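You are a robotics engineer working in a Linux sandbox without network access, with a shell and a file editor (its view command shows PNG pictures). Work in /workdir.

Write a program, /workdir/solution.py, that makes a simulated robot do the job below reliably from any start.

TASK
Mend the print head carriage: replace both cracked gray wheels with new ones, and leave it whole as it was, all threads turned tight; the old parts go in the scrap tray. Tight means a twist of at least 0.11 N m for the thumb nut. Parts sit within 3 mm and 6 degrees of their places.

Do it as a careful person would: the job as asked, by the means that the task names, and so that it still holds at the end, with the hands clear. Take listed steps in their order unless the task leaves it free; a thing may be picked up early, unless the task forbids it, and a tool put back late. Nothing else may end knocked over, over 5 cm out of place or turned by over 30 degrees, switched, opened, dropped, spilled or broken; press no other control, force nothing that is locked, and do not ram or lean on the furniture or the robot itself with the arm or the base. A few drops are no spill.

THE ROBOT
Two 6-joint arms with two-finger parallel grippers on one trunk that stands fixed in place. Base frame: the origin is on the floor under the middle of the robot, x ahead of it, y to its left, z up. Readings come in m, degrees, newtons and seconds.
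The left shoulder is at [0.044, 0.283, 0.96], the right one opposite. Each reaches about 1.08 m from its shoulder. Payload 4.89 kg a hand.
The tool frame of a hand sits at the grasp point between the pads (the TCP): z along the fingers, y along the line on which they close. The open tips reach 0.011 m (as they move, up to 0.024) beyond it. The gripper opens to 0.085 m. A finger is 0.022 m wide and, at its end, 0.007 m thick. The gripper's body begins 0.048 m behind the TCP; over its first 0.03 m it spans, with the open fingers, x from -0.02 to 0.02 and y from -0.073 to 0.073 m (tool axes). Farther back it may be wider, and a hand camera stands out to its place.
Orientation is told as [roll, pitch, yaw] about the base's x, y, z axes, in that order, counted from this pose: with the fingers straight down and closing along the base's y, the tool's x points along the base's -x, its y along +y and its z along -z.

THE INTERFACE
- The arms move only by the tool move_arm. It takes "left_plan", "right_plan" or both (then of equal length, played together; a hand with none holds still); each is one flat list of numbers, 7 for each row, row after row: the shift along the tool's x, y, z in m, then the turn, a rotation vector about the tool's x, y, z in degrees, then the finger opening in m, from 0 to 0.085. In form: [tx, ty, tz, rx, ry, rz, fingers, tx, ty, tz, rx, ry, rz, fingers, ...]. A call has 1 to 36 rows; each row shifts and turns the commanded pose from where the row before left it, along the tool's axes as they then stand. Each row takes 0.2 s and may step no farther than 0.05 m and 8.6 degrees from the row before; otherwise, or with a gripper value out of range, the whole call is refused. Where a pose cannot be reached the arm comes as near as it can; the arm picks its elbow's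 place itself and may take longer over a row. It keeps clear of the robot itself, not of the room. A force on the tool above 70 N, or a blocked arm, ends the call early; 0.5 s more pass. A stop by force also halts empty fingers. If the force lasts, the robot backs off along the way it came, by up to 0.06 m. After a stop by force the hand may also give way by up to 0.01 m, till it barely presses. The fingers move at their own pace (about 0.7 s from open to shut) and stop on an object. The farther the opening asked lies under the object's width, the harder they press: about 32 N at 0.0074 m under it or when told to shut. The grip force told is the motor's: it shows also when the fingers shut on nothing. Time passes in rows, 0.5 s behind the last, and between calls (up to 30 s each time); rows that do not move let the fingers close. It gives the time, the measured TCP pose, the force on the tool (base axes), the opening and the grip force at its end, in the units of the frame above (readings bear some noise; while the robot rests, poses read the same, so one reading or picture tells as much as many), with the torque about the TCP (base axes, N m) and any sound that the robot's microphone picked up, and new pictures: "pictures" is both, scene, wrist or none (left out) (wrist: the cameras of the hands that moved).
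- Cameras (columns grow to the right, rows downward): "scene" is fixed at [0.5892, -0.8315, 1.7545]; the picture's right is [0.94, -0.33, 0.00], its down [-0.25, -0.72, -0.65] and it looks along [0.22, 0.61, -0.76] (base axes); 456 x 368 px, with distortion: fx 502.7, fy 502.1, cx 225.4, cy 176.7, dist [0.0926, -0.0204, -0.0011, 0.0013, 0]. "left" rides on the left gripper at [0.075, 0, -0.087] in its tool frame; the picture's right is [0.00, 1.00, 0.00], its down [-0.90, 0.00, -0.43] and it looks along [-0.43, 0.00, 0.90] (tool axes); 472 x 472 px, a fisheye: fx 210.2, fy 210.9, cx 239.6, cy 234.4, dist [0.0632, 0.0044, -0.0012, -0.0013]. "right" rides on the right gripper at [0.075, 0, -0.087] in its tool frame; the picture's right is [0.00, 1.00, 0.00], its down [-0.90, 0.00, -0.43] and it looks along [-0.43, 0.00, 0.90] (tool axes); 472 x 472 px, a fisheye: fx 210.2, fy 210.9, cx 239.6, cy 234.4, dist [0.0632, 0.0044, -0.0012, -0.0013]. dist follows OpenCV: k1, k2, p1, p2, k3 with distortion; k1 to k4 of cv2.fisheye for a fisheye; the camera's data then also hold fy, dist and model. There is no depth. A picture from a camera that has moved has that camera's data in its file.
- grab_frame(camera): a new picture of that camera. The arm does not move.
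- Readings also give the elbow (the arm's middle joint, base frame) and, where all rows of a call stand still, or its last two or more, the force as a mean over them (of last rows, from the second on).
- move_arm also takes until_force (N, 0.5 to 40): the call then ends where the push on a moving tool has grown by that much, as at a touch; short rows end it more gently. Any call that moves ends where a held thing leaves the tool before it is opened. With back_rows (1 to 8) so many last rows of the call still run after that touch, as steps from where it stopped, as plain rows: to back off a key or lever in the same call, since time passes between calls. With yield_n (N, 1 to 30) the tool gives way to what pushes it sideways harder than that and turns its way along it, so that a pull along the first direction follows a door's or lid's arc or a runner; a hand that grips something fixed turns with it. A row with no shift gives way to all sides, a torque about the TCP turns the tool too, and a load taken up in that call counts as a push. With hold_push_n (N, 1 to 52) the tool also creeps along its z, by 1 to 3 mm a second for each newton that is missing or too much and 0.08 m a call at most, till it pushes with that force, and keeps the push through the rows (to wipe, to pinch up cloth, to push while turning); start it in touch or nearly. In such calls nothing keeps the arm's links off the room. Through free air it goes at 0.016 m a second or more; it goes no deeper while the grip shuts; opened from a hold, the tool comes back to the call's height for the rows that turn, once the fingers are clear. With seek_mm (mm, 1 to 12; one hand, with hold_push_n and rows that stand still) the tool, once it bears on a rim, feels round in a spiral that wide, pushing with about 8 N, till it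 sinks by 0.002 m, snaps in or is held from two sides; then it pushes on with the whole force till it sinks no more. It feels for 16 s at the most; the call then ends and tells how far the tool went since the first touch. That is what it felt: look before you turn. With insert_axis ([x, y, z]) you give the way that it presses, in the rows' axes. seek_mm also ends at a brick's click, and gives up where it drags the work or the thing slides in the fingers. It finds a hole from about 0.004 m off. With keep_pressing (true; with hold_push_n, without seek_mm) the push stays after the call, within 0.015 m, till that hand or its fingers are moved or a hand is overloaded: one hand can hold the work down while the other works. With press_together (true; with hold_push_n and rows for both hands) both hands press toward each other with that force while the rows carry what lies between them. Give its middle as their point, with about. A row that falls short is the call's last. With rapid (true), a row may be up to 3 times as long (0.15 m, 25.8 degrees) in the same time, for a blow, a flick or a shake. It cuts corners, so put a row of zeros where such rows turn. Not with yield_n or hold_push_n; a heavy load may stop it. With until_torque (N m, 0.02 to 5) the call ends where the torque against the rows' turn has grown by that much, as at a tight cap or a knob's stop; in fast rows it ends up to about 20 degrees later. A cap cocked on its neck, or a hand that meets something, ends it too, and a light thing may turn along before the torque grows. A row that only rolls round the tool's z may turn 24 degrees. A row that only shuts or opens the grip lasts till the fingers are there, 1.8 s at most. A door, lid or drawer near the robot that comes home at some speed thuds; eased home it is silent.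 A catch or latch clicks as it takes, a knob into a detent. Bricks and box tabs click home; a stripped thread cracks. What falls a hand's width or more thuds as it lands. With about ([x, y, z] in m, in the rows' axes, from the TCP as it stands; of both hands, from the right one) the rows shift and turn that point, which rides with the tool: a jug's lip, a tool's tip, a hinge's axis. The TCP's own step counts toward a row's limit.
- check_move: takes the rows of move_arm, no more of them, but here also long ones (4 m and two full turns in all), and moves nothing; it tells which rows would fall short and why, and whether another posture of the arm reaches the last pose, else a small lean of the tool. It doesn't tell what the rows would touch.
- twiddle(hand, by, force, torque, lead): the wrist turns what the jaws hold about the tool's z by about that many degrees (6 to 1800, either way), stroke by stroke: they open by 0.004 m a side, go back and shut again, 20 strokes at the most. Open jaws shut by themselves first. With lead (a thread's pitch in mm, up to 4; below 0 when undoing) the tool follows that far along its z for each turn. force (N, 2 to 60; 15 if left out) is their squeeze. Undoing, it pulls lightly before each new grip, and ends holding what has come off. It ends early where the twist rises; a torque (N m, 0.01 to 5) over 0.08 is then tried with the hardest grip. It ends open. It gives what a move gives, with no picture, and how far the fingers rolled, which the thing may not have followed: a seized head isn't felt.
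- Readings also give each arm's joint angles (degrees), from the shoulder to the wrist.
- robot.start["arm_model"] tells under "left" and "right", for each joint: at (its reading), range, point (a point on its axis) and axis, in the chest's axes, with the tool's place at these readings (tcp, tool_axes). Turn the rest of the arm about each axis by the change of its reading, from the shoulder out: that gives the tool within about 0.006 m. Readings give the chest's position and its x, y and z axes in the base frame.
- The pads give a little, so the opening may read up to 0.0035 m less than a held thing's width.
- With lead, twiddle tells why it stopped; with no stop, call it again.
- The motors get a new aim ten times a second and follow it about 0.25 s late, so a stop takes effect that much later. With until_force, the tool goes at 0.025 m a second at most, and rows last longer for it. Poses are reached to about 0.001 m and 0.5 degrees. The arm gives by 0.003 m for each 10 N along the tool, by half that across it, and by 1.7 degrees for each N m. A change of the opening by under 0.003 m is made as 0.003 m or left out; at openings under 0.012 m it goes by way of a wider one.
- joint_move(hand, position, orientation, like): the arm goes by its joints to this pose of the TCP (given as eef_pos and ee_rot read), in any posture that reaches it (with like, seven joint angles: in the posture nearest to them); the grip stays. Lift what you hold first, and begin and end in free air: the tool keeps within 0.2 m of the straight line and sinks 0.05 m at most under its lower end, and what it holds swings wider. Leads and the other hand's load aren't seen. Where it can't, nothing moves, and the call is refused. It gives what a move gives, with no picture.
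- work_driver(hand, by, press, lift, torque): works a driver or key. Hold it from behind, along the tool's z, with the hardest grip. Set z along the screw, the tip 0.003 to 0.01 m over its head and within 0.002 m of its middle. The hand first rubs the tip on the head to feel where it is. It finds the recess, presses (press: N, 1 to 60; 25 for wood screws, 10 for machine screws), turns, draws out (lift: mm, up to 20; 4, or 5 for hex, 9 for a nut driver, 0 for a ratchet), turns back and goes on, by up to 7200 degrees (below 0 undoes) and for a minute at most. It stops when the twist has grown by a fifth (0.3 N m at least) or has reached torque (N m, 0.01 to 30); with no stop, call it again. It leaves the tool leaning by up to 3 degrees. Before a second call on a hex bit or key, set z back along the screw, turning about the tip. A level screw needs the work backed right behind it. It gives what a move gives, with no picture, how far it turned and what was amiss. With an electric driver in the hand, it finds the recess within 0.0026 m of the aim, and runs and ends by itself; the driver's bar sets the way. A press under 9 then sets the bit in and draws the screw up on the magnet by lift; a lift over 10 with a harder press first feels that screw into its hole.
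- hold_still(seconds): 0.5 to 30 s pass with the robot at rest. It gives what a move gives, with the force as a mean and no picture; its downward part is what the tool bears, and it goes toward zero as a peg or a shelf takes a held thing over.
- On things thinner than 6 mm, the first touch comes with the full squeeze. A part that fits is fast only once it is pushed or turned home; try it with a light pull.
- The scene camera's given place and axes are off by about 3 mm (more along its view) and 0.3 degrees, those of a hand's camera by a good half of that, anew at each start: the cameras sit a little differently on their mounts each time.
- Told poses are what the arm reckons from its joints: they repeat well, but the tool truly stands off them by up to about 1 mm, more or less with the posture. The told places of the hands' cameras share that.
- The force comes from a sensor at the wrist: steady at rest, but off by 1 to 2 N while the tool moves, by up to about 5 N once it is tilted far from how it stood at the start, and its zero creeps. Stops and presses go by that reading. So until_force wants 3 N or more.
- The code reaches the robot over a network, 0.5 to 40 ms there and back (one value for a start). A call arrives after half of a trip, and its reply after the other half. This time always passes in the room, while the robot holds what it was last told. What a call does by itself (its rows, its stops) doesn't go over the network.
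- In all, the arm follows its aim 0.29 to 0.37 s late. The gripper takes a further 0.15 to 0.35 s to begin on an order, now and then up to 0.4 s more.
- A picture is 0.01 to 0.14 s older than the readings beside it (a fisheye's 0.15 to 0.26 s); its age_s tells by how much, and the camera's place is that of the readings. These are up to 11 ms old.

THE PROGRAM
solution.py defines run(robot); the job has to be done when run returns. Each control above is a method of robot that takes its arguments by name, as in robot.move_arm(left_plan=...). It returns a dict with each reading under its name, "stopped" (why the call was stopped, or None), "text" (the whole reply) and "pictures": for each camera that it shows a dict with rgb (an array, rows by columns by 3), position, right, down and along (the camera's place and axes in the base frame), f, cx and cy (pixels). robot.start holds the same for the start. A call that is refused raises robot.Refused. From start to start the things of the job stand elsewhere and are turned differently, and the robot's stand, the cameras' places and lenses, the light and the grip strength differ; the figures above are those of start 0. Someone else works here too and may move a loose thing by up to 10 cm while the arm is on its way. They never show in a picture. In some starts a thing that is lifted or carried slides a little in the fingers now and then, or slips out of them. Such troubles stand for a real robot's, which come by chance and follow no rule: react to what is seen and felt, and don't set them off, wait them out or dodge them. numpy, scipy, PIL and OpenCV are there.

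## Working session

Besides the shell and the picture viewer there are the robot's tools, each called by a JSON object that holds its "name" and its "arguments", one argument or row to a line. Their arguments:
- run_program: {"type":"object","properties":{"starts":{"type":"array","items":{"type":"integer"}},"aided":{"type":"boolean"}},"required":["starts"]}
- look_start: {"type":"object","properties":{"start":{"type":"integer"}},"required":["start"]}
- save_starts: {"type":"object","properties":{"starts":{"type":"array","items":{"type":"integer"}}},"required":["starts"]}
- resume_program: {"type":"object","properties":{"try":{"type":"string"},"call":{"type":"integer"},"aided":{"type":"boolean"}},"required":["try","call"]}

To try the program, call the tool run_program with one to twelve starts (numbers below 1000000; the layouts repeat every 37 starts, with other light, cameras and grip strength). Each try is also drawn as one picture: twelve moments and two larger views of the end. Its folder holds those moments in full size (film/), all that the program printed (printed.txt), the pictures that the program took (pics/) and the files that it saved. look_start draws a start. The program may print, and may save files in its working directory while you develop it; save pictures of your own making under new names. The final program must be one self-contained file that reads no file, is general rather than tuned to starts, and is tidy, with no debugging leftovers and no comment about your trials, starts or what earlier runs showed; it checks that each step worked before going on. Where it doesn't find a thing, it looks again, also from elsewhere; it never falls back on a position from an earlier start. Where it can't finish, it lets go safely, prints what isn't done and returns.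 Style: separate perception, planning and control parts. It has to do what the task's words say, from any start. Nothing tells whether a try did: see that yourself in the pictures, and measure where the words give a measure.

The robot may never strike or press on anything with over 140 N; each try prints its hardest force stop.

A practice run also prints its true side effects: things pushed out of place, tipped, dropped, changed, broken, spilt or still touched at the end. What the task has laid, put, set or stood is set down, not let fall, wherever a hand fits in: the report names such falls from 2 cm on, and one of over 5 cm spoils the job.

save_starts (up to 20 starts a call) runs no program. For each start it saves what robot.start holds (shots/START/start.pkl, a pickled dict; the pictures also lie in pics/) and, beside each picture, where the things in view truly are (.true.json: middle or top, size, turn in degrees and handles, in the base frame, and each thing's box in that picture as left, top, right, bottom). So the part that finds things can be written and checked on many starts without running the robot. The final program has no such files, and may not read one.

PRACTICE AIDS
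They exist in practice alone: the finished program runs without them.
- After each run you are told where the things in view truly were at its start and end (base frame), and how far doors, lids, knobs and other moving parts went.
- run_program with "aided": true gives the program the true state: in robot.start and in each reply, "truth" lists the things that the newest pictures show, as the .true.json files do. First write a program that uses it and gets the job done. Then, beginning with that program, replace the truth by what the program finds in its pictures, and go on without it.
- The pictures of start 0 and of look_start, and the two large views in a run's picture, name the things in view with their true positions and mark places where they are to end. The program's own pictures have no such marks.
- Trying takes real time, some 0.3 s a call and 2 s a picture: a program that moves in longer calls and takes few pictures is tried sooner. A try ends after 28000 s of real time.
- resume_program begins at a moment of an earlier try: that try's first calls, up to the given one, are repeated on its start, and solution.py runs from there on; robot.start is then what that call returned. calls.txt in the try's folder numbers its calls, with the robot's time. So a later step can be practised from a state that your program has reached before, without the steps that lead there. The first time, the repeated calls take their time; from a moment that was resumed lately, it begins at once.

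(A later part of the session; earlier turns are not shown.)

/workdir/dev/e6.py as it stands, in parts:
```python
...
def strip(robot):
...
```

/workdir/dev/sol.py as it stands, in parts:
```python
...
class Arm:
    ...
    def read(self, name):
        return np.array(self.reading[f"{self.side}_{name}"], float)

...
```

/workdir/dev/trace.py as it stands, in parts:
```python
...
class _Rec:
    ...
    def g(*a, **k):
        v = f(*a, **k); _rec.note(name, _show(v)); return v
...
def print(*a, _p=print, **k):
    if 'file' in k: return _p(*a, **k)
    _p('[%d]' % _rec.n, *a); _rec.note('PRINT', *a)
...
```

```bash
cd /workdir; cat src/d_plan.py; cat dev/trace.py dev/tv.py; ls runs | tail -40
```

```text
# ======================================================================================
# Planning
# ======================================================================================

TIP = 0.0245  # from the TCP to the tips of nearly shut fingers
CARRY = 0.076  # at this height of the tips, what they hold clears the studs
STROKE = 336  # the turn that the wrist makes in one go


def corner_drop(lean):
    """How far the lower corner of a leaning finger tip lies under its middle."""
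    return 0.011 * math.sin(math.radians(lean))


class Reach:
    """Where one arm gets to, with its fingers pointing down or leaning outward."""

    def __init__(self, side):
        self.sign = 1 if side == "left" else -1
        self.foot = np.array([0.06, 0.42 * self.sign])

    def radius(self, xy):
        return np.linalg.norm(xy - self.foot, axis=-1)

    @staticmethod
    def limit(lean=0.0, height=CARRY):
        """How far from the arm's foot the finger tips get with the elbow still a little bent."""
        s, c = math.sin(math.radians(lean)), math.cos(math.radians(lean))
        hand = 0.242 + TIP
        wrist_rise = TABLE + height + hand * c - 0.1 * s - 0.96
        return math.hypot(math.sqrt(0.795 ** 2 - wrist_rise ** 2) + hand * s + 0.1 * c, 0.134)

    def lean(self, xy):
        """The least lean with which the hand works at this place; infinite if none will do."""
        return next((lean for lean in (0, 12, 18, 24, 30, 36) if self.radius(xy) <= self.limit(lean)),
                    math.inf)

    def clamp(self, xy, height=CARRY):
        """The nearest place that the upright hand gets to."""
        return self.foot + (xy - self.foot) * min(1.0, self.limit(0, height) / self.radius(xy))

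    def heading(self, xy):
        """The hand's yaw there with the wrist in the middle of its range, camera toward the robot."""
        return bearing(xy - self.foot) + self.sign * math.degrees(math.asin(0.134 / self.radius(xy)))

    def yaw_like(self, xy, yaw, period=360.0):
        """Of the yaws equal to this one but for the period, the one that suits the wrist best."""
        middle = self.heading(xy)
        return middle + float(np.clip(wrap(yaw - middle, period), -170, 170))


def outside_of(pose, size, xy):
    """How far places lie outside a rectangle."""
    return np.linalg.norm(np.maximum(np.abs(pose.local(xy)) - np.asarray(size) / 2, 0), axis=-1)


class Ground:
    """The table top: where parts can be laid aside, and where the carriage can be slid to."""

    def __init__(self, grid, bare, carriage, tray):
        for thing in (carriage, tray):
            bare = bare | (np.linalg.norm(grid - thing.xy, axis=-1) < 0.09)
        pieces = ndimage.label(bare)[0]
        bare = pieces == np.bincount(pieces[bare]).argmax()
        room = ndimage.distance_transform_edt(np.pad(bare, 1))[1:-1, 1:-1]
        self.xy, self.room = grid[bare], room[bare] * distance(grid[0, 0], grid[0, 1])
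        self.tree = KDTree(self.xy)

    def margin(self, xy):
        """How far places lie within the edges of the free table top; below zero beyond them."""
        gap, nearest = self.tree.query(xy)
        return self.room[nearest] - gap

    def bears(self, xy):
        return self.tree.query(xy, distance_upper_bound=0.012)[0] < 0.012

    def free_spot(self, part, reach, carriage, tray, taken, helper=None, to_tip=False):
        """A place for a part near the carriage or, with a helper, between the two arms. To tip a
        part over, the leaning hand needs room, most of all on the robot's side."""
        xy, extra = self.xy, 0.02 if to_tip else max(0.0, part.kind.radius - 0.013)
        from_carriage = np.linalg.norm(xy - carriage.xy, axis=1)
        fit = (from_carriage > 0.12 + extra) & (outside_of(tray, TRAY_INSIDE, xy) > 0.05 + extra)
        fit &= self.room > 0.03 + extra
        for place, radius in taken:
            fit &= np.linalg.norm(xy - place, axis=1) > 0.045 + radius + extra
        if to_tip:
            inward = (reach.foot - xy) / reach.radius(xy)[:, None]
            for back in (0.05, 0.1, 0.15):
                fit &= np.linalg.norm(xy + back * inward - carriage.xy, axis=1) > 0.11
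        cost = 10 * np.maximum(0.06 + extra - self.room, 0) + 0.5 * np.maximum(0.12 - self.room, 0)
        if helper:
            for arm in (reach, helper):
                fit &= arm.radius(xy) < arm.limit(24) - 0.012
                cost += 5 * np.maximum(arm.radius(xy) - arm.limit() + 0.012, 0) + 0.3 * arm.radius(xy)
        else:
            here = part.pose.xy if part.pose else carriage.point(part.station.spot)
            fit &= reach.radius(xy) < reach.limit() - 0.012
            cost += from_carriage + (1.5 if to_tip else 0.3) * np.linalg.norm(xy - here, axis=1)
        return xy[fit][np.argmin(cost[fit])] if fit.any() else None

    def working_pose(self, reach, carriage, tray, taken):
        """The nearest free pose of the carriage in which the upright hand gets to every stud."""
        def spare_reach(pose):
            return reach.limit() - reach.radius(pose.point(STUDS)).max()

        if spare_reach(carriage) > 0.006:
            return carriage
        outline = BASE_SOLID[:28, :2]
        outline = np.vstack([outline, (outline + np.roll(outline, 1, 0)) / 2])
        places = self.xy[self.room > 0.06]
        for xy in places[np.argsort(np.linalg.norm(places - carriage.xy, axis=1))[:3000]]:
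            pose = Pose(xy, carriage.yaw)
            gaps = [outside_of(pose, BASE_SIZE, place) - radius for place, radius in taken]
            gaps.append(outside_of(tray, TRAY_INSIDE, pose.point(outline)).min())
            if spare_reach(pose) > 0.012 and min(gaps) > 0.012:
                return pose
        return None


@dataclass
class Grip:
    xy: np.ndarray
    height: float
    yaw: float
    opening: float


class Scene:
    """Everything whose place is known, as solids and as a map of heights in mm cells."""
    CORNER = np.array([0.3, -0.8])
    # The underside of a finger: across its width, outward from its pad, and up from its tip.
    FINGER = np.array([[x, out, up] for x in np.linspace(-0.011, 0.011, 7) for out, up in (
        (0, 0), (0.0035, 0), (0.007, 0), (0.01, 0.012), (0.013, 0.024), (0.017, 0.036), (0.023, 0.04))])

    def __init__(self, ground, carriage, tray, parts):
        self.ground, self.carriage, self.tray = ground, carriage, tray
        self.orange, self.gray = [], [carriage.points(solid) for solid in POSTS]
        for part in parts:
            if part.pose:
                lie = Lie.standing(part.kind, part.pose, float(self.floor(part.pose.xy)))
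            else:
                lie = Lie.standing(part.kind, Pose(carriage.point(part.station.spot), carriage.yaw), part.seat)
            (self.orange if part.kind is NUT else self.gray).extend(lie.solids)
        solids = [carriage.points(solid) for solid in [BASE_SOLID] + LUGS]
        solids += [tray.points(solid) for solid in TRAY_SOLIDS] + self.orange + self.gray
        self.heights = np.zeros((1000, 1800), np.float32)
        for solid in sorted(solids, key=lambda solid: solid[:, 2].max()):
            fill_hull(self.heights, (solid[:, :2] - self.CORNER) * 1000, solid[:, 2].max() - TABLE)

    def look_up(self, values, xy):
        cells = np.clip(np.round((xy - self.CORNER) * 1000).astype(int), 0, np.array(values.shape) - 1)
        return values[cells[..., 0], cells[..., 1]]

    def floor(self, xy):
        return (BASE_TOP * (outside_of(self.carriage, BASE_SIZE, xy) == 0)
                + TRAY_FLOOR * (outside_of(self.tray, TRAY_INSIDE, xy) == 0))

    def lowest(self, xy, yaw, opening, margin):
        """How far down the finger tips can go there."""
        across, out, up = self.FINGER.T
        local = np.column_stack([across * (1 + margin / 0.011), opening / 2 + out + margin * (out > 0)])
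        return float(np.max(self.look_up(self.heights, Pose(xy, yaw).point([local, -local])) - up))

    def is_roomy(self, lie):
        """Whether the part lies on the table with room for the open fingers to turn round it."""
        return lie.bottom < 0.004 and all(
            self.lowest(lie.centre[:2], yaw, 0.044, 0.001) <= 0 for yaw in range(0, 180, 15))

    def grip_for(self, lie):
        """The upright grip that best keeps clear of all else and meets the part squarely, or None."""
        axis = lie.axes[:, 1 if lie.kind is PLATE else 2]
        middle, options = lie.centre[2] - TABLE, []
        for yaw, slack, aside in itertools.product(range(0, 180, 10), (0.004, 0.0025, 0.0012), range(-8, 9, 4)):
            closing = toward(yaw + 90)
            opening = np.ptp(lie.solids[0][:, :2] @ closing) + 2 * slack
            xy = lie.centre[:2] + 0.001 * aside * toward(yaw)
            height = max(self.lowest(xy, yaw, opening, slack / 2) + 0.0015, middle - 0.004)
            if height < middle + 0.002:
                along = abs(axis[:2] @ closing)
                skew = min(along, math.sqrt(max(0.0, 1 - along ** 2)) + 0.2)
                cost = 2 * skew + 0.06 * abs(aside) - 250 * slack + 100 * height + 0.3 * random.random()
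                options.append((cost, Grip(xy, height, yaw, opening)))
        return min(options, key=lambda option: option[0], default=(0, None))[1]

    def way_out(self, lie, grip):
        """The least shift that brings a gripped part out from under whatever overhangs it."""
        points = np.vstack(lie.solids)
        for length, angle in itertools.product(np.arange(0, 0.025, 0.003), range(0, 360, 20)):
            shift = length * toward(angle)
            if (np.all(self.look_up(self.heights, points[:, :2] + shift) < points[:, 2] - TABLE + 0.005)
                    and self.lowest(grip.xy + shift, grip.yaw, grip.opening, 0) < grip.height + 0.002):
                return shift
        return np.zeros(2)

    def route(self, reach, start, goal, radius):
        """The corners of a way on which a load passes over other things as little as can be."""
        covered = cv2.distanceTransform((self.heights == 0).astype(np.uint8), cv2.DIST_L2, 5) < 1000 * radius + 4
        nodes = np.array([end + (r + radius) * toward(a) for end in (start, goal)
                          for r in (0.033, 0.06, 0.1) for a in range(0, 360, 20)])
        usable = (reach.radius(nodes) < reach.limit()) & (self.ground.margin(nodes) > 0.045)
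        nodes = np.vstack([start, goal, nodes[usable]])
        legs = nodes[None] - nodes[:, None]
        points = nodes[:, None, None] + np.linspace(0, 1, 60)[:, None] * legs[:, :, None]
        cost = np.linalg.norm(legs, axis=-1) * (1 + 10 * self.look_up(covered, points).mean(-1)) + 0.03
        following = csgraph.dijkstra(cost, indices=1, return_predecessors=True)[1]
        corners, k = [], following[0]
        while k != 1:
            corners.append(nodes[k])
            k = following[k]
        return corners


# ---------------- development only ----------------
import pickle as _pickle, sys as _sys, time as _time, traceback as _tb
class _Rec:
    def __init__(s, robot):
        s.r = robot; s.start = robot.start; s.Refused = robot.Refused; s.n = 0; s.last = robot.start; s.T0 = _time.time(); s.job = None
        s.f = open('trace.txt', 'a')
    def where(s):
        f = _sys._getframe(2); names = []
        while f:
            if f.f_code.co_name in ('carry_out', 'run', '_run'): break
            if f.f_code.co_name not in ('play', '<listcomp>', '<genexpr>'): names.append(f.f_code.co_name)
            f = f.f_back
        return '.'.join(names[::-1])
    def note(s, *a): print('   #', *a, file=s.f, flush=True)
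    def move_arm(s, **k):
        s.n += 1; r = s.last = s.r.move_arm(**k); h = 'left' if 'left_plan' in k else 'right'
        ro = r[h + '_ee_rot']; p = np.array(r[h + '_eef_pos']) + TIP * orientation(ro[2], ro[1], ro[0])[:, 2]
        F = r.get(h + '_mean force') or r[h + '_force']; T = r[h + '_wrist_torque']
        print('%d t%.0f r%.0f %s %s xy %.4f %.4f z%.1f rot %.1f %.1f %.1f j7 %.0f F %.1f %.1f %.1f T %.2f %.2f %.2f w%.1f g%.0f %s %s' % (
            s.n, r['t'], _time.time() - s.T0, h[0], s.where(), p[0], p[1], (p[2] - TABLE - s.job.arm.level) * 1e3, *ro, r[h + '_joint angles'][6], *F, *T, r[h + '_grip_width'] * 1e3,
            r[h + '_grasp_force'], (r['stopped'] or '')[:150].replace('the force on the tool changed by as much as was asked', 'TOUCH').split('; the commanded')[0],
            ' '.join(l for l in r['text'].split('\n') if 'sound' in l or 'microphone' in l)), file=s.f, flush=True)
        return r
    def grab_frame(s, camera):
        s.n += 1; r = s.r.grab_frame(camera=camera); arm = s.job.arm; s.truth = r.get('truth', [])
        with open('pics.pks', 'ab') as f:
            _pickle.dump(dict(tag=s.where(), side=camera, call=s.n, pos=s.last[camera + '_eef_pos'], rot=s.last[camera + '_ee_rot'], w=0.0 if arm.load else s.last[camera + '_grip_width'],
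                              mount=arm.mount, pic=r['pictures'][camera], truth=r.get('truth', [])), f)
        return r
_rec = None
def _show(v):
    if isinstance(v, Pose): return '(%.4f,%.4f,%.1f)' % (*v.xy, v.yaw)
    if isinstance(v, Lie): return 'Lie(%s %.1f,%.1f z%.1f bottom %.1f tilt %.0f axis %.0f)' % (v.kind.name, *(v.centre[:2] * 1e3), (v.centre[2] - TABLE) * 1e3, v.bottom * 1e3, v.tilt, bearing(v.axes[:, 2]))
    if isinstance(v, Grip): return 'Grip(%.1f,%.1f z%.1f yaw %.0f open %.1f)' % (*(v.xy * 1e3), v.height * 1e3, v.yaw, v.opening * 1e3)
    if isinstance(v, (tuple, list)): return '[' + ' '.join(_show(u) for u in v) + ']'
    if isinstance(v, np.ndarray): return str(np.round(v * 1e3, 1))
    if isinstance(v, float): return '%.4f' % v
    return str(v)
def _noted(name, f):
    def g(*a, **k):
        v = f(*a, **k); _rec.note(name, _show(v)); return v
    return g
for _n in ('calibrate', 'find_parts', 'find_tray', 'count_scrapped', 'find_new_wheels'): globals()[_n] = _noted(_n, globals()[_n])
_fit = fit_base
def fit_base(view, guess):
    v = _fit(view, guess)
    if _sys._getframe(1).f_code.co_name == 'glance': _rec.note('fit_base' if _sys._getframe(2).f_code.co_name == 'sight' else 'unmoved', _show(v), 'moved', _show(v[0].xy - guess.xy), '%.1f' % (v[0].yaw - guess.yaw))
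    return v
find_carriage = _noted('find_carriage', find_carriage)
Job.wrench = _noted('wrench', Job.wrench); Job.spot_for = _noted('spot', Job.spot_for)
Scene.grip_for = _noted('grip_for', Scene.grip_for); Scene.way_out = _noted('way_out', Scene.way_out); Scene.is_roomy = _noted('is_roomy', Scene.is_roomy)
_route = Scene.route
def _r(self, *a):
    v = _route(self, *a)
    if v: _rec.note('route', _show(v))
    return v
Scene.route = _r
_NAMES = {NUT: 'thumb nut', SPACER: 'aluminum spacer', OLD_WHEEL: 'cracked gray wheel', NEW_WHEEL: 'roller wheel', PLATE: 'front plate'}
def _true(kind, near):
    ts = [t for t in getattr(_rec, 'truth', []) if t['name'] == _NAMES[kind]]
    if not ts: return 'no truth'
    t = min(ts, key=lambda t: distance(t['centre'], near))
    return 'truth %.1f,%.1f z%.1f tilt %s' % (t['centre'][0] * 1e3, t['centre'][1] * 1e3, (t['centre'][2] - TABLE) * 1e3, t.get('tilt'))
_ff = find_fallen
def find_fallen(views, kind, scene, near):
    t0 = _time.process_time(); v = _ff(views, kind, scene, near)
    _rec.note('find_fallen', _show(v), _true(kind, near if v is None else v.centre), 'cpu %.0f' % (_time.process_time() - t0)); return v
_learn = Job.learn_offset
def _l(self):
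    had = self.contact; _learn(self)
    if had: _rec.note('offset', _show(self.offset), 'level %.1f' % (self.arm.level * 1e3))
Job.learn_offset = _l
_init = Job.__init__
def _job_init(self, robot): _init(self, robot); robot.job = self
Job.__init__ = _job_init
_run = run
def print(*a, _p=print, **k):
    if 'file' in k: return _p(*a, **k)
    _p('[%d]' % _rec.n, *a); _rec.note('PRINT', *a)
def run(robot):
    global _rec
    _rec = _Rec(robot); _run(_rec)
import sys,re,glob
# usage: tv.py run_dir from to [regex to keep] [regex to drop]
d=glob.glob('runs/'+sys.argv[1])[0]; a,b=int(sys.argv[2]),int(sys.argv[3])
keep=sys.argv[4] if len(sys.argv)>4 and sys.argv[4] else '.'; drop=sys.argv[5] if len(sys.argv)>5 else r'poise|mean_twist|find_parts \[\]'
n=0
for l in open(d+'/trace.txt'):
    m=re.match(r'(\d+) t\d+ r\d+ (\w) (\S*) xy (\S+) (\S+) z(\S+) rot (\S+) (\S+) (\S+) j7 (\S+) F (\S+) (\S+) (\S+) T (\S+) (\S+) (\S+) w(\S+) g(\S+) (.*)',l)
    if m: n=int(m[1])
    if not a<=n<=b or not re.search(keep,l) or (drop and re.search(drop,l)): continue
    if m:
        w='.'.join(m[3].replace('.move','').split('.')[-2:])
        print(n,w,'%.1f,%.1f'%(float(m[4])*1e3,float(m[5])*1e3),'z'+m[6],'y%.0f'%float(m[9]),'F%.0f,%.0f,%s'%(float(m[11]),float(m[12]),m[13]),'T'+m[16],'w'+m[17],m[19].strip()[:70])
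    else: print(l.strip()[:130])
018_start1
018_start12
018_start13
018_start14
018_start17
018_start2
018_start3
018_start5
018_start6
018_start7
018_start8
018_start9
019_start1
019_start3
019_start7
019_start9
020_start1
020_start12
020_start13
020_start14
020_start17
020_start2
020_start21
020_start31
020_start32
020_start5
020_start6
020_start8
021_start37
021_start41
021_start43
021_start47
021_start52
021_start53
021_start57
021_start59
021_start60
021_start63
021_start64
021_start65
```

```bash
cd /workdir; cat > dev/wd.py <<'E'
import re,glob,sys,numpy as np
for d in sorted(sum([glob.glob('runs/%s_*'%p) for p in sys.argv[1:]],[])):
    try: L=open(d+'/trace.txt').read().split('\n')
    except: continue
    out=[];cur=None
    for l in L:
        m=re.match(r'(\d+) t\d+ r\d+ (\w) (\S*) xy (\S+) (\S+) z(\S+) rot (\S+) (\S+) (\S+) j7 (\S+) F (\S+) (\S+) (\S+) T (\S+) (\S+) (\S+) w(\S+) g(\S+) (.*)',l)
        if m and 'wrench' in m[3]:
            xy=np.array([float(m[4]),float(m[5])])*1e3; z=float(m[6])
            if m[3].endswith('touch.move'):
                cur=dict(xy=xy,z=z,d=0,dz=0,w=[],n=0,st=0,kind=m[3][0:2],F=0,call=m[1],r=np.linalg.norm(xy-np.array([60,420 if m[2]=='l' else -420])))
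            elif cur and 'touch_nut' not in m[3] and float(m[13])>20:
                cur['d']=max(cur['d'],np.linalg.norm(xy-cur['xy'])); cur['dz']=min(cur['dz'],z-cur['z']); cur['w'].append(float(m[17])); cur['n']+=m[3].endswith('wrench'); cur['st']+=bool(m[19].strip()); cur['F']=max(cur['F'],np.hypot(float(m[11]),float(m[12])))
        if '# wrench' in l and cur:
            out.append('%s r%.0f n%d d%.1f dz%.1f F%.0f w%.0f-%.0f%s%s'%(cur['kind'],cur['r'],cur['n'],cur['d'],cur['dz'],cur['F'],min(cur['w']),max(cur['w']),' st%d'%cur['st'] if cur['st'] else '','' if 'True' in l else ' FALSE')); cur=None
    print(d[5:],' | '.join(out))
E
python dev/wd.py 021 020 | cut -c1-420
```

```text
020_start1 re r771 n3 d2.4 dz-0.3 F7 w9-14 | re r736 n3 d2.0 dz-0.6 F10 w10-11 | re r725 n3 d1.6 dz-0.2 F8 w10-11 | ti r780 n5 d5.9 dz-0.4 F8 w10-11 | ti r749 n12 d14.2 dz-0.7 F9 w7-14 | ti r736 n13 d9.6 dz-1.2 F10 w6-20
020_start12 re r746 n3 d3.3 dz-0.6 F7 w4-8 | re r734 n3 d2.0 dz-0.3 F7 w10-10 | re r702 n3 d2.7 dz-0.3 F6 w10-10 | ti r752 n2 d2.9 dz-0.4 F7 w10-11 | ti r742 n6 d7.0 dz-0.4 F10 w8-15 | ti r708 n8 d2.3 dz-0.6 F8 w10-11
020_start13 re r684 n3 d1.8 dz-0.3 F9 w9-9 | re r630 n3 d1.6 dz-0.2 F9 w10-11 | re r662 n3 d1.4 dz-0.6 F9 w8-14 | ti r698 n4 d4.6 dz-0.4 F9 w10-10 | ti r641 n14 d4.3 dz-0.9 F9 w9-10 | ti r668 n5 d3.7 dz-0.6 F11 w10-15
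020_start14 re r811 n3 d1.4 dz-0.4 F8 w8-11 | re r760 n3 d1.5 dz-0.3 F9 w9-10 | re r800 n3 d1.8 dz-0.4 F8 w10-11
020_start17 re r844 n3 d2.5 dz-0.5 F8 w10-10 | re r874 n3 d1.9 dz-0.3 F7 w10-10 | re r824 n3 d2.2 dz-0.5 F8 w9-17
020_start2 re r722 n3 d2.3 dz-0.4 F7 w10-11 | re r717 n3 d2.5 dz-0.3 F7 w10-10 | re r683 n2 d4.3 dz-0.6 F10 w10-14 | ti r729 n8 d7.0 dz-1.0 F10 w10-12 | ti r740 n3 d4.0 dz-0.7 F8 w9-10 | ti r695 n4 d3.8 dz-0.4 F9 w10-11
020_start21 re r765 n3 d2.3 dz-0.3 F8 w10-11 | re r770 n3 d2.9 dz-0.5 F7 w10-10 | re r728 n3 d2.5 dz-0.3 F8 w11-11 | ti r768 n11 d3.6 dz-0.8 F7 w7-11 | ti r777 n2 d2.4 dz-0.6 F6 w9-10 | ti r732 n3 d3.9 dz-0.5 F7 w8-11
020_start31 re r727 n3 d2.6 dz-0.4 F8 w11-11 | re r718 n3 d2.1 dz-0.7 F6 w7-10 | re r683 n3 d2.2 dz-0.2 F7 w6-11 | ti r729 n3 d6.7 dz-0.5 F9 w8-10 | ti r742 n3 d3.9 dz-0.1 F9 w9-10 | ti r695 n3 d4.5 dz-0.5 F8 w9-10
020_start32 re r693 n3 d1.0 dz-0.3 F9 w8-8 | re r726 n3 d2.0 dz-0.3 F7 w3-11 | re r673 n2 d2.1 dz-1.5 F7 w9-22 | ti r703 n4 d7.2 dz-0.3 F8 w8-11 | ti r734 n5 d10.0 dz-0.4 F7 w6-11 | ti r691 n3 d3.6 dz-0.3 F7 w8-10
020_start5 re r782 n3 d2.0 dz-0.5 F9 w8-10 | re r820 n3 d1.8 dz-0.2 F8 w9-11 | re r775 n3 d1.1 dz-0.6 F9 w8-11 | ti r793 n2 d2.5 dz-0.3 F7 w9-10 | ti r826 n8 d6.9 dz-0.8 F10 w10-20 | ti r787 n5 d2.6 dz-0.4 F7 w10-10
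020_start6 re r868 n3 d2.1 dz-0.2 F8 w8-10 | re r854 n3 d1.3 dz-0.5 F8 w10-10 | re r821 n3 d2.0 dz-0.1 F9 w8-9
020_start8 re r798 n3 d2.6 dz-0.6 F8 w10-11 | re r773 n3 d1.9 dz-0.3 F8 w8-10 | re r757 n3 d1.9 dz-0.5 F8 w7-7
021_start37 re r851 n3 d1.8 dz-0.2 F8 w10-11 | re r875 n3 d1.7 dz-0.4 F7 w10-10 | re r829 n3 d1.7 dz-0.3 F10 w8-10 | ti r859 n2 d2.1 dz-0.5 F8 w10-11 | ti r880 n2 d3.0 dz-0.3 F6 w10-11 | ti r828 n2 d2.5 dz-0.4 F8 w10-11
021_start41 re r884 n3 d1.7 dz-0.4 F5 w10-10 | re r874 n3 d1.7 dz-0.3 F6 w10-10 | re r840 n3 d2.0 dz-0.3 F8 w9-10 | ti r874 n3 d6.9 dz-0.4 F9 w8-11 | ti r877 n3 d4.9 dz-0.4 F8 w9-10 | ti r830 n2 d2.7 dz-0.4 F10 w10-11
021_start43 re r869 n3 d0.8 dz-0.3 F7 w10-11 | re r866 n3 d1.2 dz-0.3 F9 w9-11 | re r832 n3 d1.0 dz-0.2 F10 w10-11 | ti r882 n3 d1.8 dz-0.3 F6 w10-10 | ti r875 n3 d4.7 dz-0.3 F9 w10-11 | ti r834 n2 d1.6 dz-0.4 F8 w10-11
021_start47 re r873 n3 d0.9 dz-0.3 F7 w10-11 | re r831 n3 d1.8 dz-0.3 F8 w10-10 | re r825 n3 d1.2 dz-0.3 F10 w8-11 | ti r875 n5 d2.4 dz-0.6 F9 w10-11 | ti r835 n13 d11.2 dz-0.6 F11 w7-14 FALSE | ti r848 n2 d2.8 dz-0.3 F10 w10-10 | ti r831 n3 d2.3 dz-0.3 F10 w10-10
021_start52 re r826 n3 d2.0 dz-0.3 F7 w10-11 | re r808 n3 d1.9 dz-0.3 F6 w9-11 | re r778 n3 d2.3 dz-0.3 F9 w10-10 | ti r830 n5 d1.7 dz-0.6 F8 w11-11 | ti r811 n7 d4.9 dz-0.7 F10 w10-12 | ti r783 n2 d2.4 dz-0.5 F9 w10-11
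021_start53 re r824 n3 d2.4 dz-0.2 F8 w11-11 | re r805 n3 d2.1 dz-0.6 F8 w10-11 | re r785 n3 d2.0 dz-0.2 F9 w10-11 | ti r839 n2 d2.4 dz-0.4 F8 w10-10 | ti r812 n7 d1.8 dz-0.6 F7 w9-10 | ti r790 n5 d4.0 dz-0.7 F9 w6-14
021_start57 re r823 n3 d2.7 dz-0.5 F8 w10-11 | re r832 n3 d2.5 dz-0.3 F8 w10-11 | re r789 n3 d2.1 dz-0.2 F8 w10-10 | ti r829 n4 d8.1 dz-0.6 F7 w8-11 | ti r847 n8 d3.3 dz-0.5 F6 w10-11 | ti r799 n5 d3.7 dz-0.5 F9 w8-11
021_start59 re r854 n3 d1.9 dz-0.4 F7 w10-10 | re r807 n3 d2.1 dz-0.7 F8 w8-8 | re r810 n3 d1.9 dz-0.3 F11 w10-11 | ti r854 n3 d4.9 dz-0.1 F9 w10-11 | ti r804 n5 d3.5 dz-0.5 F10 w10-11 | ti r807 n7 d6.9 dz-0.6 F11 w6-19
021_start60 re r866 n3 d1.9 dz-0.3 F6 w10-10 | re r834 n3 d2.8 dz-0.3 F7 w10-10 | re r818 n3 d2.0 dz-0.1 F9 w10-10 | ti r873 n2 d2.2 dz-0.3 F7 w10-10 | ti r842 n5 d4.9 dz-0.3 F8 w10-10 | ti r815 n5 d6.8 dz-0.4 F9 w8-11
021_start63 re r744 n3 d2.7 dz-0.3 F9 w10-10 | re r759 n3 d2.7 dz-0.5 F8 w10-10 | re r715 n3 d2.3 dz-0.4 F9 w4-11 | ti r741 n4 d3.7 dz-0.5 F9 w8-11 | ti r762 n3 d4.8 dz-0.4 F9 w10-11 | ti r714 n2 d1.9 dz-0.4 F9 w10-11
021_start64 re r883 n3 d2.1 dz-0.2 F6 w7-7 | re r835 n3 d1.9 dz-0.6 F8 w7-11 | re r877 n3 d1.1 dz-0.2 F7 w10-11 | ti r896 n2 d2.8 dz-0.2 F7 w10-11 | ti r843 n11 d15.8 dz-51.2 F11 w5-72 | ti r898 n5 d1.1 dz-0.4 F8 w10-11
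021_start65 re r883 n3 d2.0 dz-0.4 F8 w10-10 | re r873 n3 d2.3 dz-0.2 F9 w9-10 | re r840 n3 d0.7 dz-0.3 F11 w8-11 | ti r886 n2 d2.7 dz-0.5 F9 w10-11 | ti r881 n3 d5.1 dz-0.3 F10 w10-11 | ti r843 n5 d5.9 dz-0.6 F11 w9-11
```

```bash
cd /workdir; grep -n "tighten" runs/021_start64/trace.txt | head -3; grep -A1 "tighten" runs/021_start64/trace.txt | grep -v poise | cut -d' ' -f1,5- | sed 's/tighten\.//; s/wrench\.//' | cut -c1-190 | sed -n 1,75p
```

```text
774:717 t1320 r3457 l tighten.g.wrench.touch_nut.sight.travel.move xy 0.8716 0.0612 z76.4 rot -0.1 0.0 13.9 j7 29 F -0.2 -0.3 0.2 T 0.04 -0.01 0.01 w9.9 g0  
776:719 t1322 r3459 l tighten.g.wrench.touch_nut.poise.move xy 0.8778 0.0555 z70.4 rot 0.1 0.0 152.7 j7 168 F -0.1 -0.4 -0.2 T 0.07 0.03 0.02 w9.9 g0  
777:720 t1323 r3460 l tighten.g.wrench.touch_nut.poise.move xy 0.8790 0.0548 z67.5 rot 0.1 0.0 152.6 j7 168 F -0.1 0.4 0.2 T -0.04 0.03 0.01 w9.9 g0  
717 g.touch_nut.sight.travel.move xy 0.8716 0.0612 z76.4 rot -0.1 0.0 13.9 j7 29 F -0.2 -0.3 0.2 T 0.04 -0.01 0.01 w9.9 g0  
 fit_base [(0.8486,0.0403,-8.0) 0.7224] moved [ 6.2 -1.5] -6.1
722 g.touch_nut.touch.move xy 0.8785 0.0554 z56.1 rot -0.4 0.0 152.6 j7 168 F 0.1 0.0 0.9 T -0.03 0.03 0.02 w9.9 g0 stopped in row 7 (left hand): TOUCH 
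723 g.mean_twist xy 0.8785 0.0554 z56.1 rot -0.4 0.0 152.6 j7 168 F -0.2 -0.0 0.7 T 0.02 0.00 0.02 w9.9 g0  
724 g.mean_twist xy 0.8785 0.0554 z56.1 rot -0.4 0.0 152.6 j7 168 F -0.2 0.0 0.5 T 0.06 0.04 0.02 w9.9 g0  
725 g.mean_twist xy 0.8785 0.0554 z56.1 rot -0.4 0.0 152.6 j7 168 F -0.3 0.0 0.5 T 0.02 0.03 0.02 w9.9 g0  
726 g.mean_twist xy 0.8785 0.0554 z56.1 rot -0.4 0.0 152.6 j7 168 F -0.3 0.0 0.5 T -0.01 0.03 0.01 w9.9 g0  
727 g.wrench xy 0.8789 0.0545 z55.9 rot -0.4 0.3 152.5 j7 168 F -6.7 2.7 30.0 T 0.09 0.43 -0.02 w10.9 g2  
728 g.wrench xy 0.8796 0.0528 z56.0 rot -0.2 0.5 128.9 j7 144 F -2.0 -2.9 39.5 T -0.03 0.38 0.31 w10.5 g0  
729 g.mean_twist xy 0.8797 0.0529 z56.0 rot -0.3 0.5 128.8 j7 144 F -2.1 -2.6 39.5 T -0.07 0.37 0.25 w9.9 g0  
730 g.mean_twist xy 0.8797 0.0529 z56.0 rot -0.3 0.5 128.8 j7 144 F -1.9 -2.5 39.3 T -0.04 0.38 0.22 w9.9 g0  
731 g.wrench xy 0.8790 0.0540 z56.1 rot -0.1 0.3 128.8 j7 144 F 1.2 -1.8 5.3 T 0.01 0.01 0.04 w9.9 g0  
 wrench True
--
734 g.touch_nut.ready.rise.move xy 0.8780 0.0551 z76.7 rot 0.1 -0.2 128.8 j7 144 F -0.3 -0.1 -0.3 T 0.03 0.00 -0.01 w18.0 g0  
735 g.touch_nut.sight.travel.move xy 0.8237 0.0645 z75.6 rot -0.1 0.3 153.9 j7 170 F 0.5 -0.3 0.2 T 0.10 0.08 0.02 w9.9 g0  
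 fit_base [(0.8486,0.0415,-8.4) 0.7180] moved [-0.   1.2] -0.4
746 g.touch_nut.touch.move xy 0.8236 0.0637 z56.3 rot 0.0 0.3 151.8 j7 168 F 0.1 -0.1 1.5 T 0.02 0.09 0.02 w9.9 g0 stopped in row 7 (left hand): TOUCH 
747 g.mean_twist xy 0.8236 0.0637 z56.3 rot -0.1 0.3 151.8 j7 168 F 0.0 -0.2 1.2 T 0.02 0.02 0.02 w9.9 g0  
748 g.mean_twist xy 0.8236 0.0638 z56.3 rot -0.1 0.3 151.8 j7 168 F -0.0 -0.2 1.1 T 0.03 0.03 0.04 w9.9 g0  
749 g.mean_twist xy 0.8236 0.0637 z56.3 rot -0.1 0.3 151.8 j7 168 F -0.0 -0.1 1.1 T 0.02 0.09 0.03 w9.9 g0  
750 g.mean_twist xy 0.8236 0.0638 z56.3 rot -0.1 0.3 151.8 j7 168 F -0.0 -0.1 1.1 T 0.04 0.07 0.02 w9.9 g0  
751 g.wrench xy 0.8241 0.0636 z56.0 rot -0.1 0.4 151.8 j7 168 F -7.2 2.9 30.8 T 0.09 0.46 0.02 w9.9 g0  
752 g.wrench xy 0.8252 0.0609 z55.8 rot -0.3 0.8 128.1 j7 144 F -2.9 -4.2 38.5 T -0.07 0.49 0.02 w14.9 g2  
753 g.wrench xy 0.8246 0.0593 z56.0 rot -0.5 0.5 104.2 j7 120 F -4.7 -7.5 40.1 T 0.01 0.53 0.07 w9.6 g7  
754 g.wrench xy 0.8246 0.0601 z56.3 rot -0.2 0.0 97.9 j7 114 F 1.4 0.6 2.5 T 0.04 0.02 -0.02 w7.1 g1 stopped in row 3 (left hand): the held thing left the tool 
755 g.wrench xy 0.8240 0.0571 z56.0 rot -0.4 -0.1 75.1 j7 91 F -8.5 -1.9 33.6 T 0.24 0.44 0.22 w11.5 g3  
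756 g.mean_twist xy 0.8243 0.0571 z55.9 rot -0.4 -0.2 75.0 j7 91 F -8.5 0.1 37.2 T 0.21 0.51 0.17 w12.1 g4  
757 g.mean_twist xy 0.8245 0.0572 z55.9 rot -0.4 -0.2 74.9 j7 91 F -7.4 -0.5 38.3 T 0.30 0.50 0.08 w12.1 g4  
758 g.wrench xy 0.8249 0.0576 z56.2 rot -0.2 -0.1 74.8 j7 91 F 1.3 -0.3 3.3 T 0.04 0.08 0.00 w9.3 g0 stopped in row 2 (left hand): the held thing left the tool 
759 g.wrench xy 0.8252 0.0558 z55.8 rot -0.3 -0.5 51.4 j7 68 F -7.2 -2.4 33.5 T 0.34 0.27 0.25 w9.9 g2  
760 g.mean_twist xy 0.8254 0.0558 z55.8 rot -0.2 -0.6 51.3 j7 68 F -7.3 -1.8 36.8 T 0.35 0.27 0.18 w9.9 g2  
761 g.mean_twist xy 0.8258 0.0559 z55.7 rot -0.2 -0.7 51.3 j7 68 F -7.4 -1.5 39.0 T 0.33 0.34 0.16 w9.9 g2  
762 g.wrench xy 0.8249 0.0554 z55.6 rot 0.0 -0.8 27.4 j7 44 F -10.5 -1.7 39.4 T 0.40 0.23 0.20 w9.9 g2  
763 g.wrench xy 0.8274 0.0575 z55.3 rot 0.1 -1.6 3.0 j7 19 F -5.0 3.3 38.2 T 0.29 -0.03 0.09 w4.7 g1  
764 g.wrench xy 0.8288 0.0608 z50.3 rot 0.6 -1.2 -20.8 j7 -5 F -0.5 8.7 30.3 T 0.12 -0.11 0.02 w17.7 g15  
765 g.wrench xy 0.8289 0.0595 z46.3 rot 0.5 -1.1 -34.6 j7 -18 F -0.9 0.0 1.3 T -0.04 0.04 0.01 w21.1 g16 stopped in row 3 (left hand): the held thing left the tool 
766 g.wrench xy 0.8321 0.0594 z42.1 rot 1.1 -1.0 -58.2 j7 -42 F 1.3 1.4 23.1 T 0.05 0.06 0.07 w25.1 g15  
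767 g.wrench xy 0.8316 0.0594 z23.0 rot 1.4 -0.6 -82.2 j7 -66 F -0.6 1.3 9.7 T 0.03 -0.10 0.07 w34.7 g5  
768 g.wrench xy 0.8336 0.0602 z16.2 rot 2.8 -0.1 -105.8 j7 -90 F -5.0 5.8 27.5 T -0.40 -0.38 0.27 w40.9 g4  
769 g.mean_twist xy 0.8333 0.0594 z14.8 rot 3.1 -0.1 -106.3 j7 -90 F -7.7 5.9 32.9 T -0.36 -0.44 0.03 w46.5 g4  
770 g.mean_twist xy 0.8326 0.0588 z11.2 rot 3.1 -0.1 -106.4 j7 -90 F -7.9 3.3 31.1 T -0.26 -0.52 -0.01 w57.7 g6  
771 g.wrench xy 0.8381 0.0599 z5.6 rot 4.7 0.3 -129.4 j7 -114 F 2.4 6.7 32.4 T -1.30 -0.81 0.43 w72.5 g6  
772 g.mean_twist xy 0.8384 0.0594 z5.2 rot 5.1 0.2 -129.5 j7 -114 F 2.1 6.6 35.4 T -1.41 -0.83 0.38 w71.9 g6  
773 g.mean_twist xy 0.8387 0.0591 z5.1 rot 5.3 0.2 -129.6 j7 -114 F -0.1 7.0 38.4 T -1.51 -1.03 0.35 w71.9 g6  
774 g.wrench xy 0.8329 0.0588 z9.9 rot 2.1 0.6 -130.1 j7 -114 F 3.9 -1.6 11.5 T -0.22 -0.09 0.11 w63.9 g4  
 wrench True
--
777 g.touch_nut.ready.rise.move xy 0.8319 0.0581 z75.6 rot -0.1 -0.2 -130.4 j7 -114 F -0.2 -0.5 -0.3 T 0.08 0.00 0.01 w72.5 g0  
778 g.touch_nut.sight.travel.move xy 0.8456 0.0210 z76.7 rot 0.2 0.0 -98.4 j7 -80 F -0.1 0.2 0.0 T -0.04 0.00 0.01 w9.9 g0  
 fit_base [(0.8486,0.0415,-8.4) 0.0000] moved [0. 0.] 0.0
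780 g.touch_nut.sight.locate_carriage.track.look_at.travel.move xy 0.8316 -0.0159 z100.0 rot -0.3 0.0 -110.7 j7 -90 F -0.0 0.3 0.1 T -0.07 0.03 0.01 w49.9 g0  
 find_carriage [(0.8586,-0.0006,-41.0) 0.7672]
782 g.touch_nut.sight.locate_carriage.track.look_at.travel.move xy 0.8197 -0.0456 z99.8 rot 0.3 0.0 -112.7 j7 -90 F 0.3 -0.0 0.7 T -0.02 0.16 0.02 w49.9 g0  
 find_carriage [(0.8584,-0.0005,-41.1) 0.7842]
784 g.touch_nut.sight.travel.move xy 0.8432 -0.0149 z75.7 rot -0.2 0.0 -131.3 j7 -111 F 0.1 -0.0 0.3 T -0.01 0.09 0.00 w9.6 g0  
 fit_base [(0.8582,-0.0013,-41.0) 0.6858] moved [-0.2 -1.1] 0.1
789 g.touch_nut.touch.move xy 0.8439 -0.0179 z56.3 rot 0.0 0.0 147.4 j7 168 F 0.3 0.3 1.3 T -0.04 0.09 0.02 w9.6 g0 stopped in row 7 (left hand): TOUCH 
790 g.mean_twist xy 0.8439 -0.0179 z56.3 rot 0.0 0.0 147.4 j7 168 F 0.5 0.0 1.1 T -0.01 0.12 0.01 w9.6 g0  
791 g.mean_twist xy 0.8439 -0.0179 z56.3 rot 0.0 0.0 147.4 j7 168 F 0.4 0.1 1.0 T 0.03 0.14 0.01 w9.6 g0  
792 g.mean_twist xy 0.8439 -0.0179 z56.3 rot 0.0 0.0 147.4 j7 168 F 0.4 0.0 0.9 T -0.01 0.13 0.01 w9.6 g0  
793 g.mean_twist xy 0.8439 -0.0179 z56.3 rot 0.0 0.0 147.4 j7 168 F 0.4 0.0 0.9 T 0.02 0.13 0.03 w9.6 g0  
794 g.wrench xy 0.8442 -0.0181 z56.1 rot -0.1 0.3 147.5 j7 168 F -5.7 3.1 30.4 T 0.15 0.48 0.04 w9.6 g0  
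795 g.wrench xy 0.8444 -0.0180 z56.0 rot -0.1 0.2 123.2 j7 144 F -7.1 4.4 39.6 T 0.04 0.43 0.05 w10.5 g1  
796 g.wrench xy 0.8445 -0.0180 z56.0 rot -0.2 0.2 99.2 j7 120 F -6.7 3.1 39.0 T 0.23 0.47 0.05 w10.5 g2  
797 g.wrench xy 0.8447 -0.0180 z55.9 rot -0.2 -0.1 75.4 j7 96 F -5.9 4.5 41.4 T 0.35 0.51 0.08 w10.5 g2  
798 g.wrench xy 0.8449 -0.0180 z55.9 rot -0.4 -0.2 51.5 j7 72 F -3.5 3.4 38.5 T 0.39 0.40 0.24 w10.9 g2  
799 g.mean_twist xy 0.8449 -0.0181 z55.9 rot -0.5 -0.2 51.5 j7 72 F -3.1 3.2 40.3 T 0.33 0.39 0.21 w10.5 g2  
800 g.mean_twist xy 0.8450 -0.0182 z55.9 rot -0.5 -0.2 51.5 j7 72 F -3.3 3.1 40.0 T 0.32 0.35 0.21 w10.5 g2  
801 g.wrench xy 0.8444 -0.0181 z56.1 rot 0.0 -0.2 51.5 j7 72 F 1.6 0.4 3.5 T 0.05 0.02 0.01 w9.9 g0  
 wrench True
```

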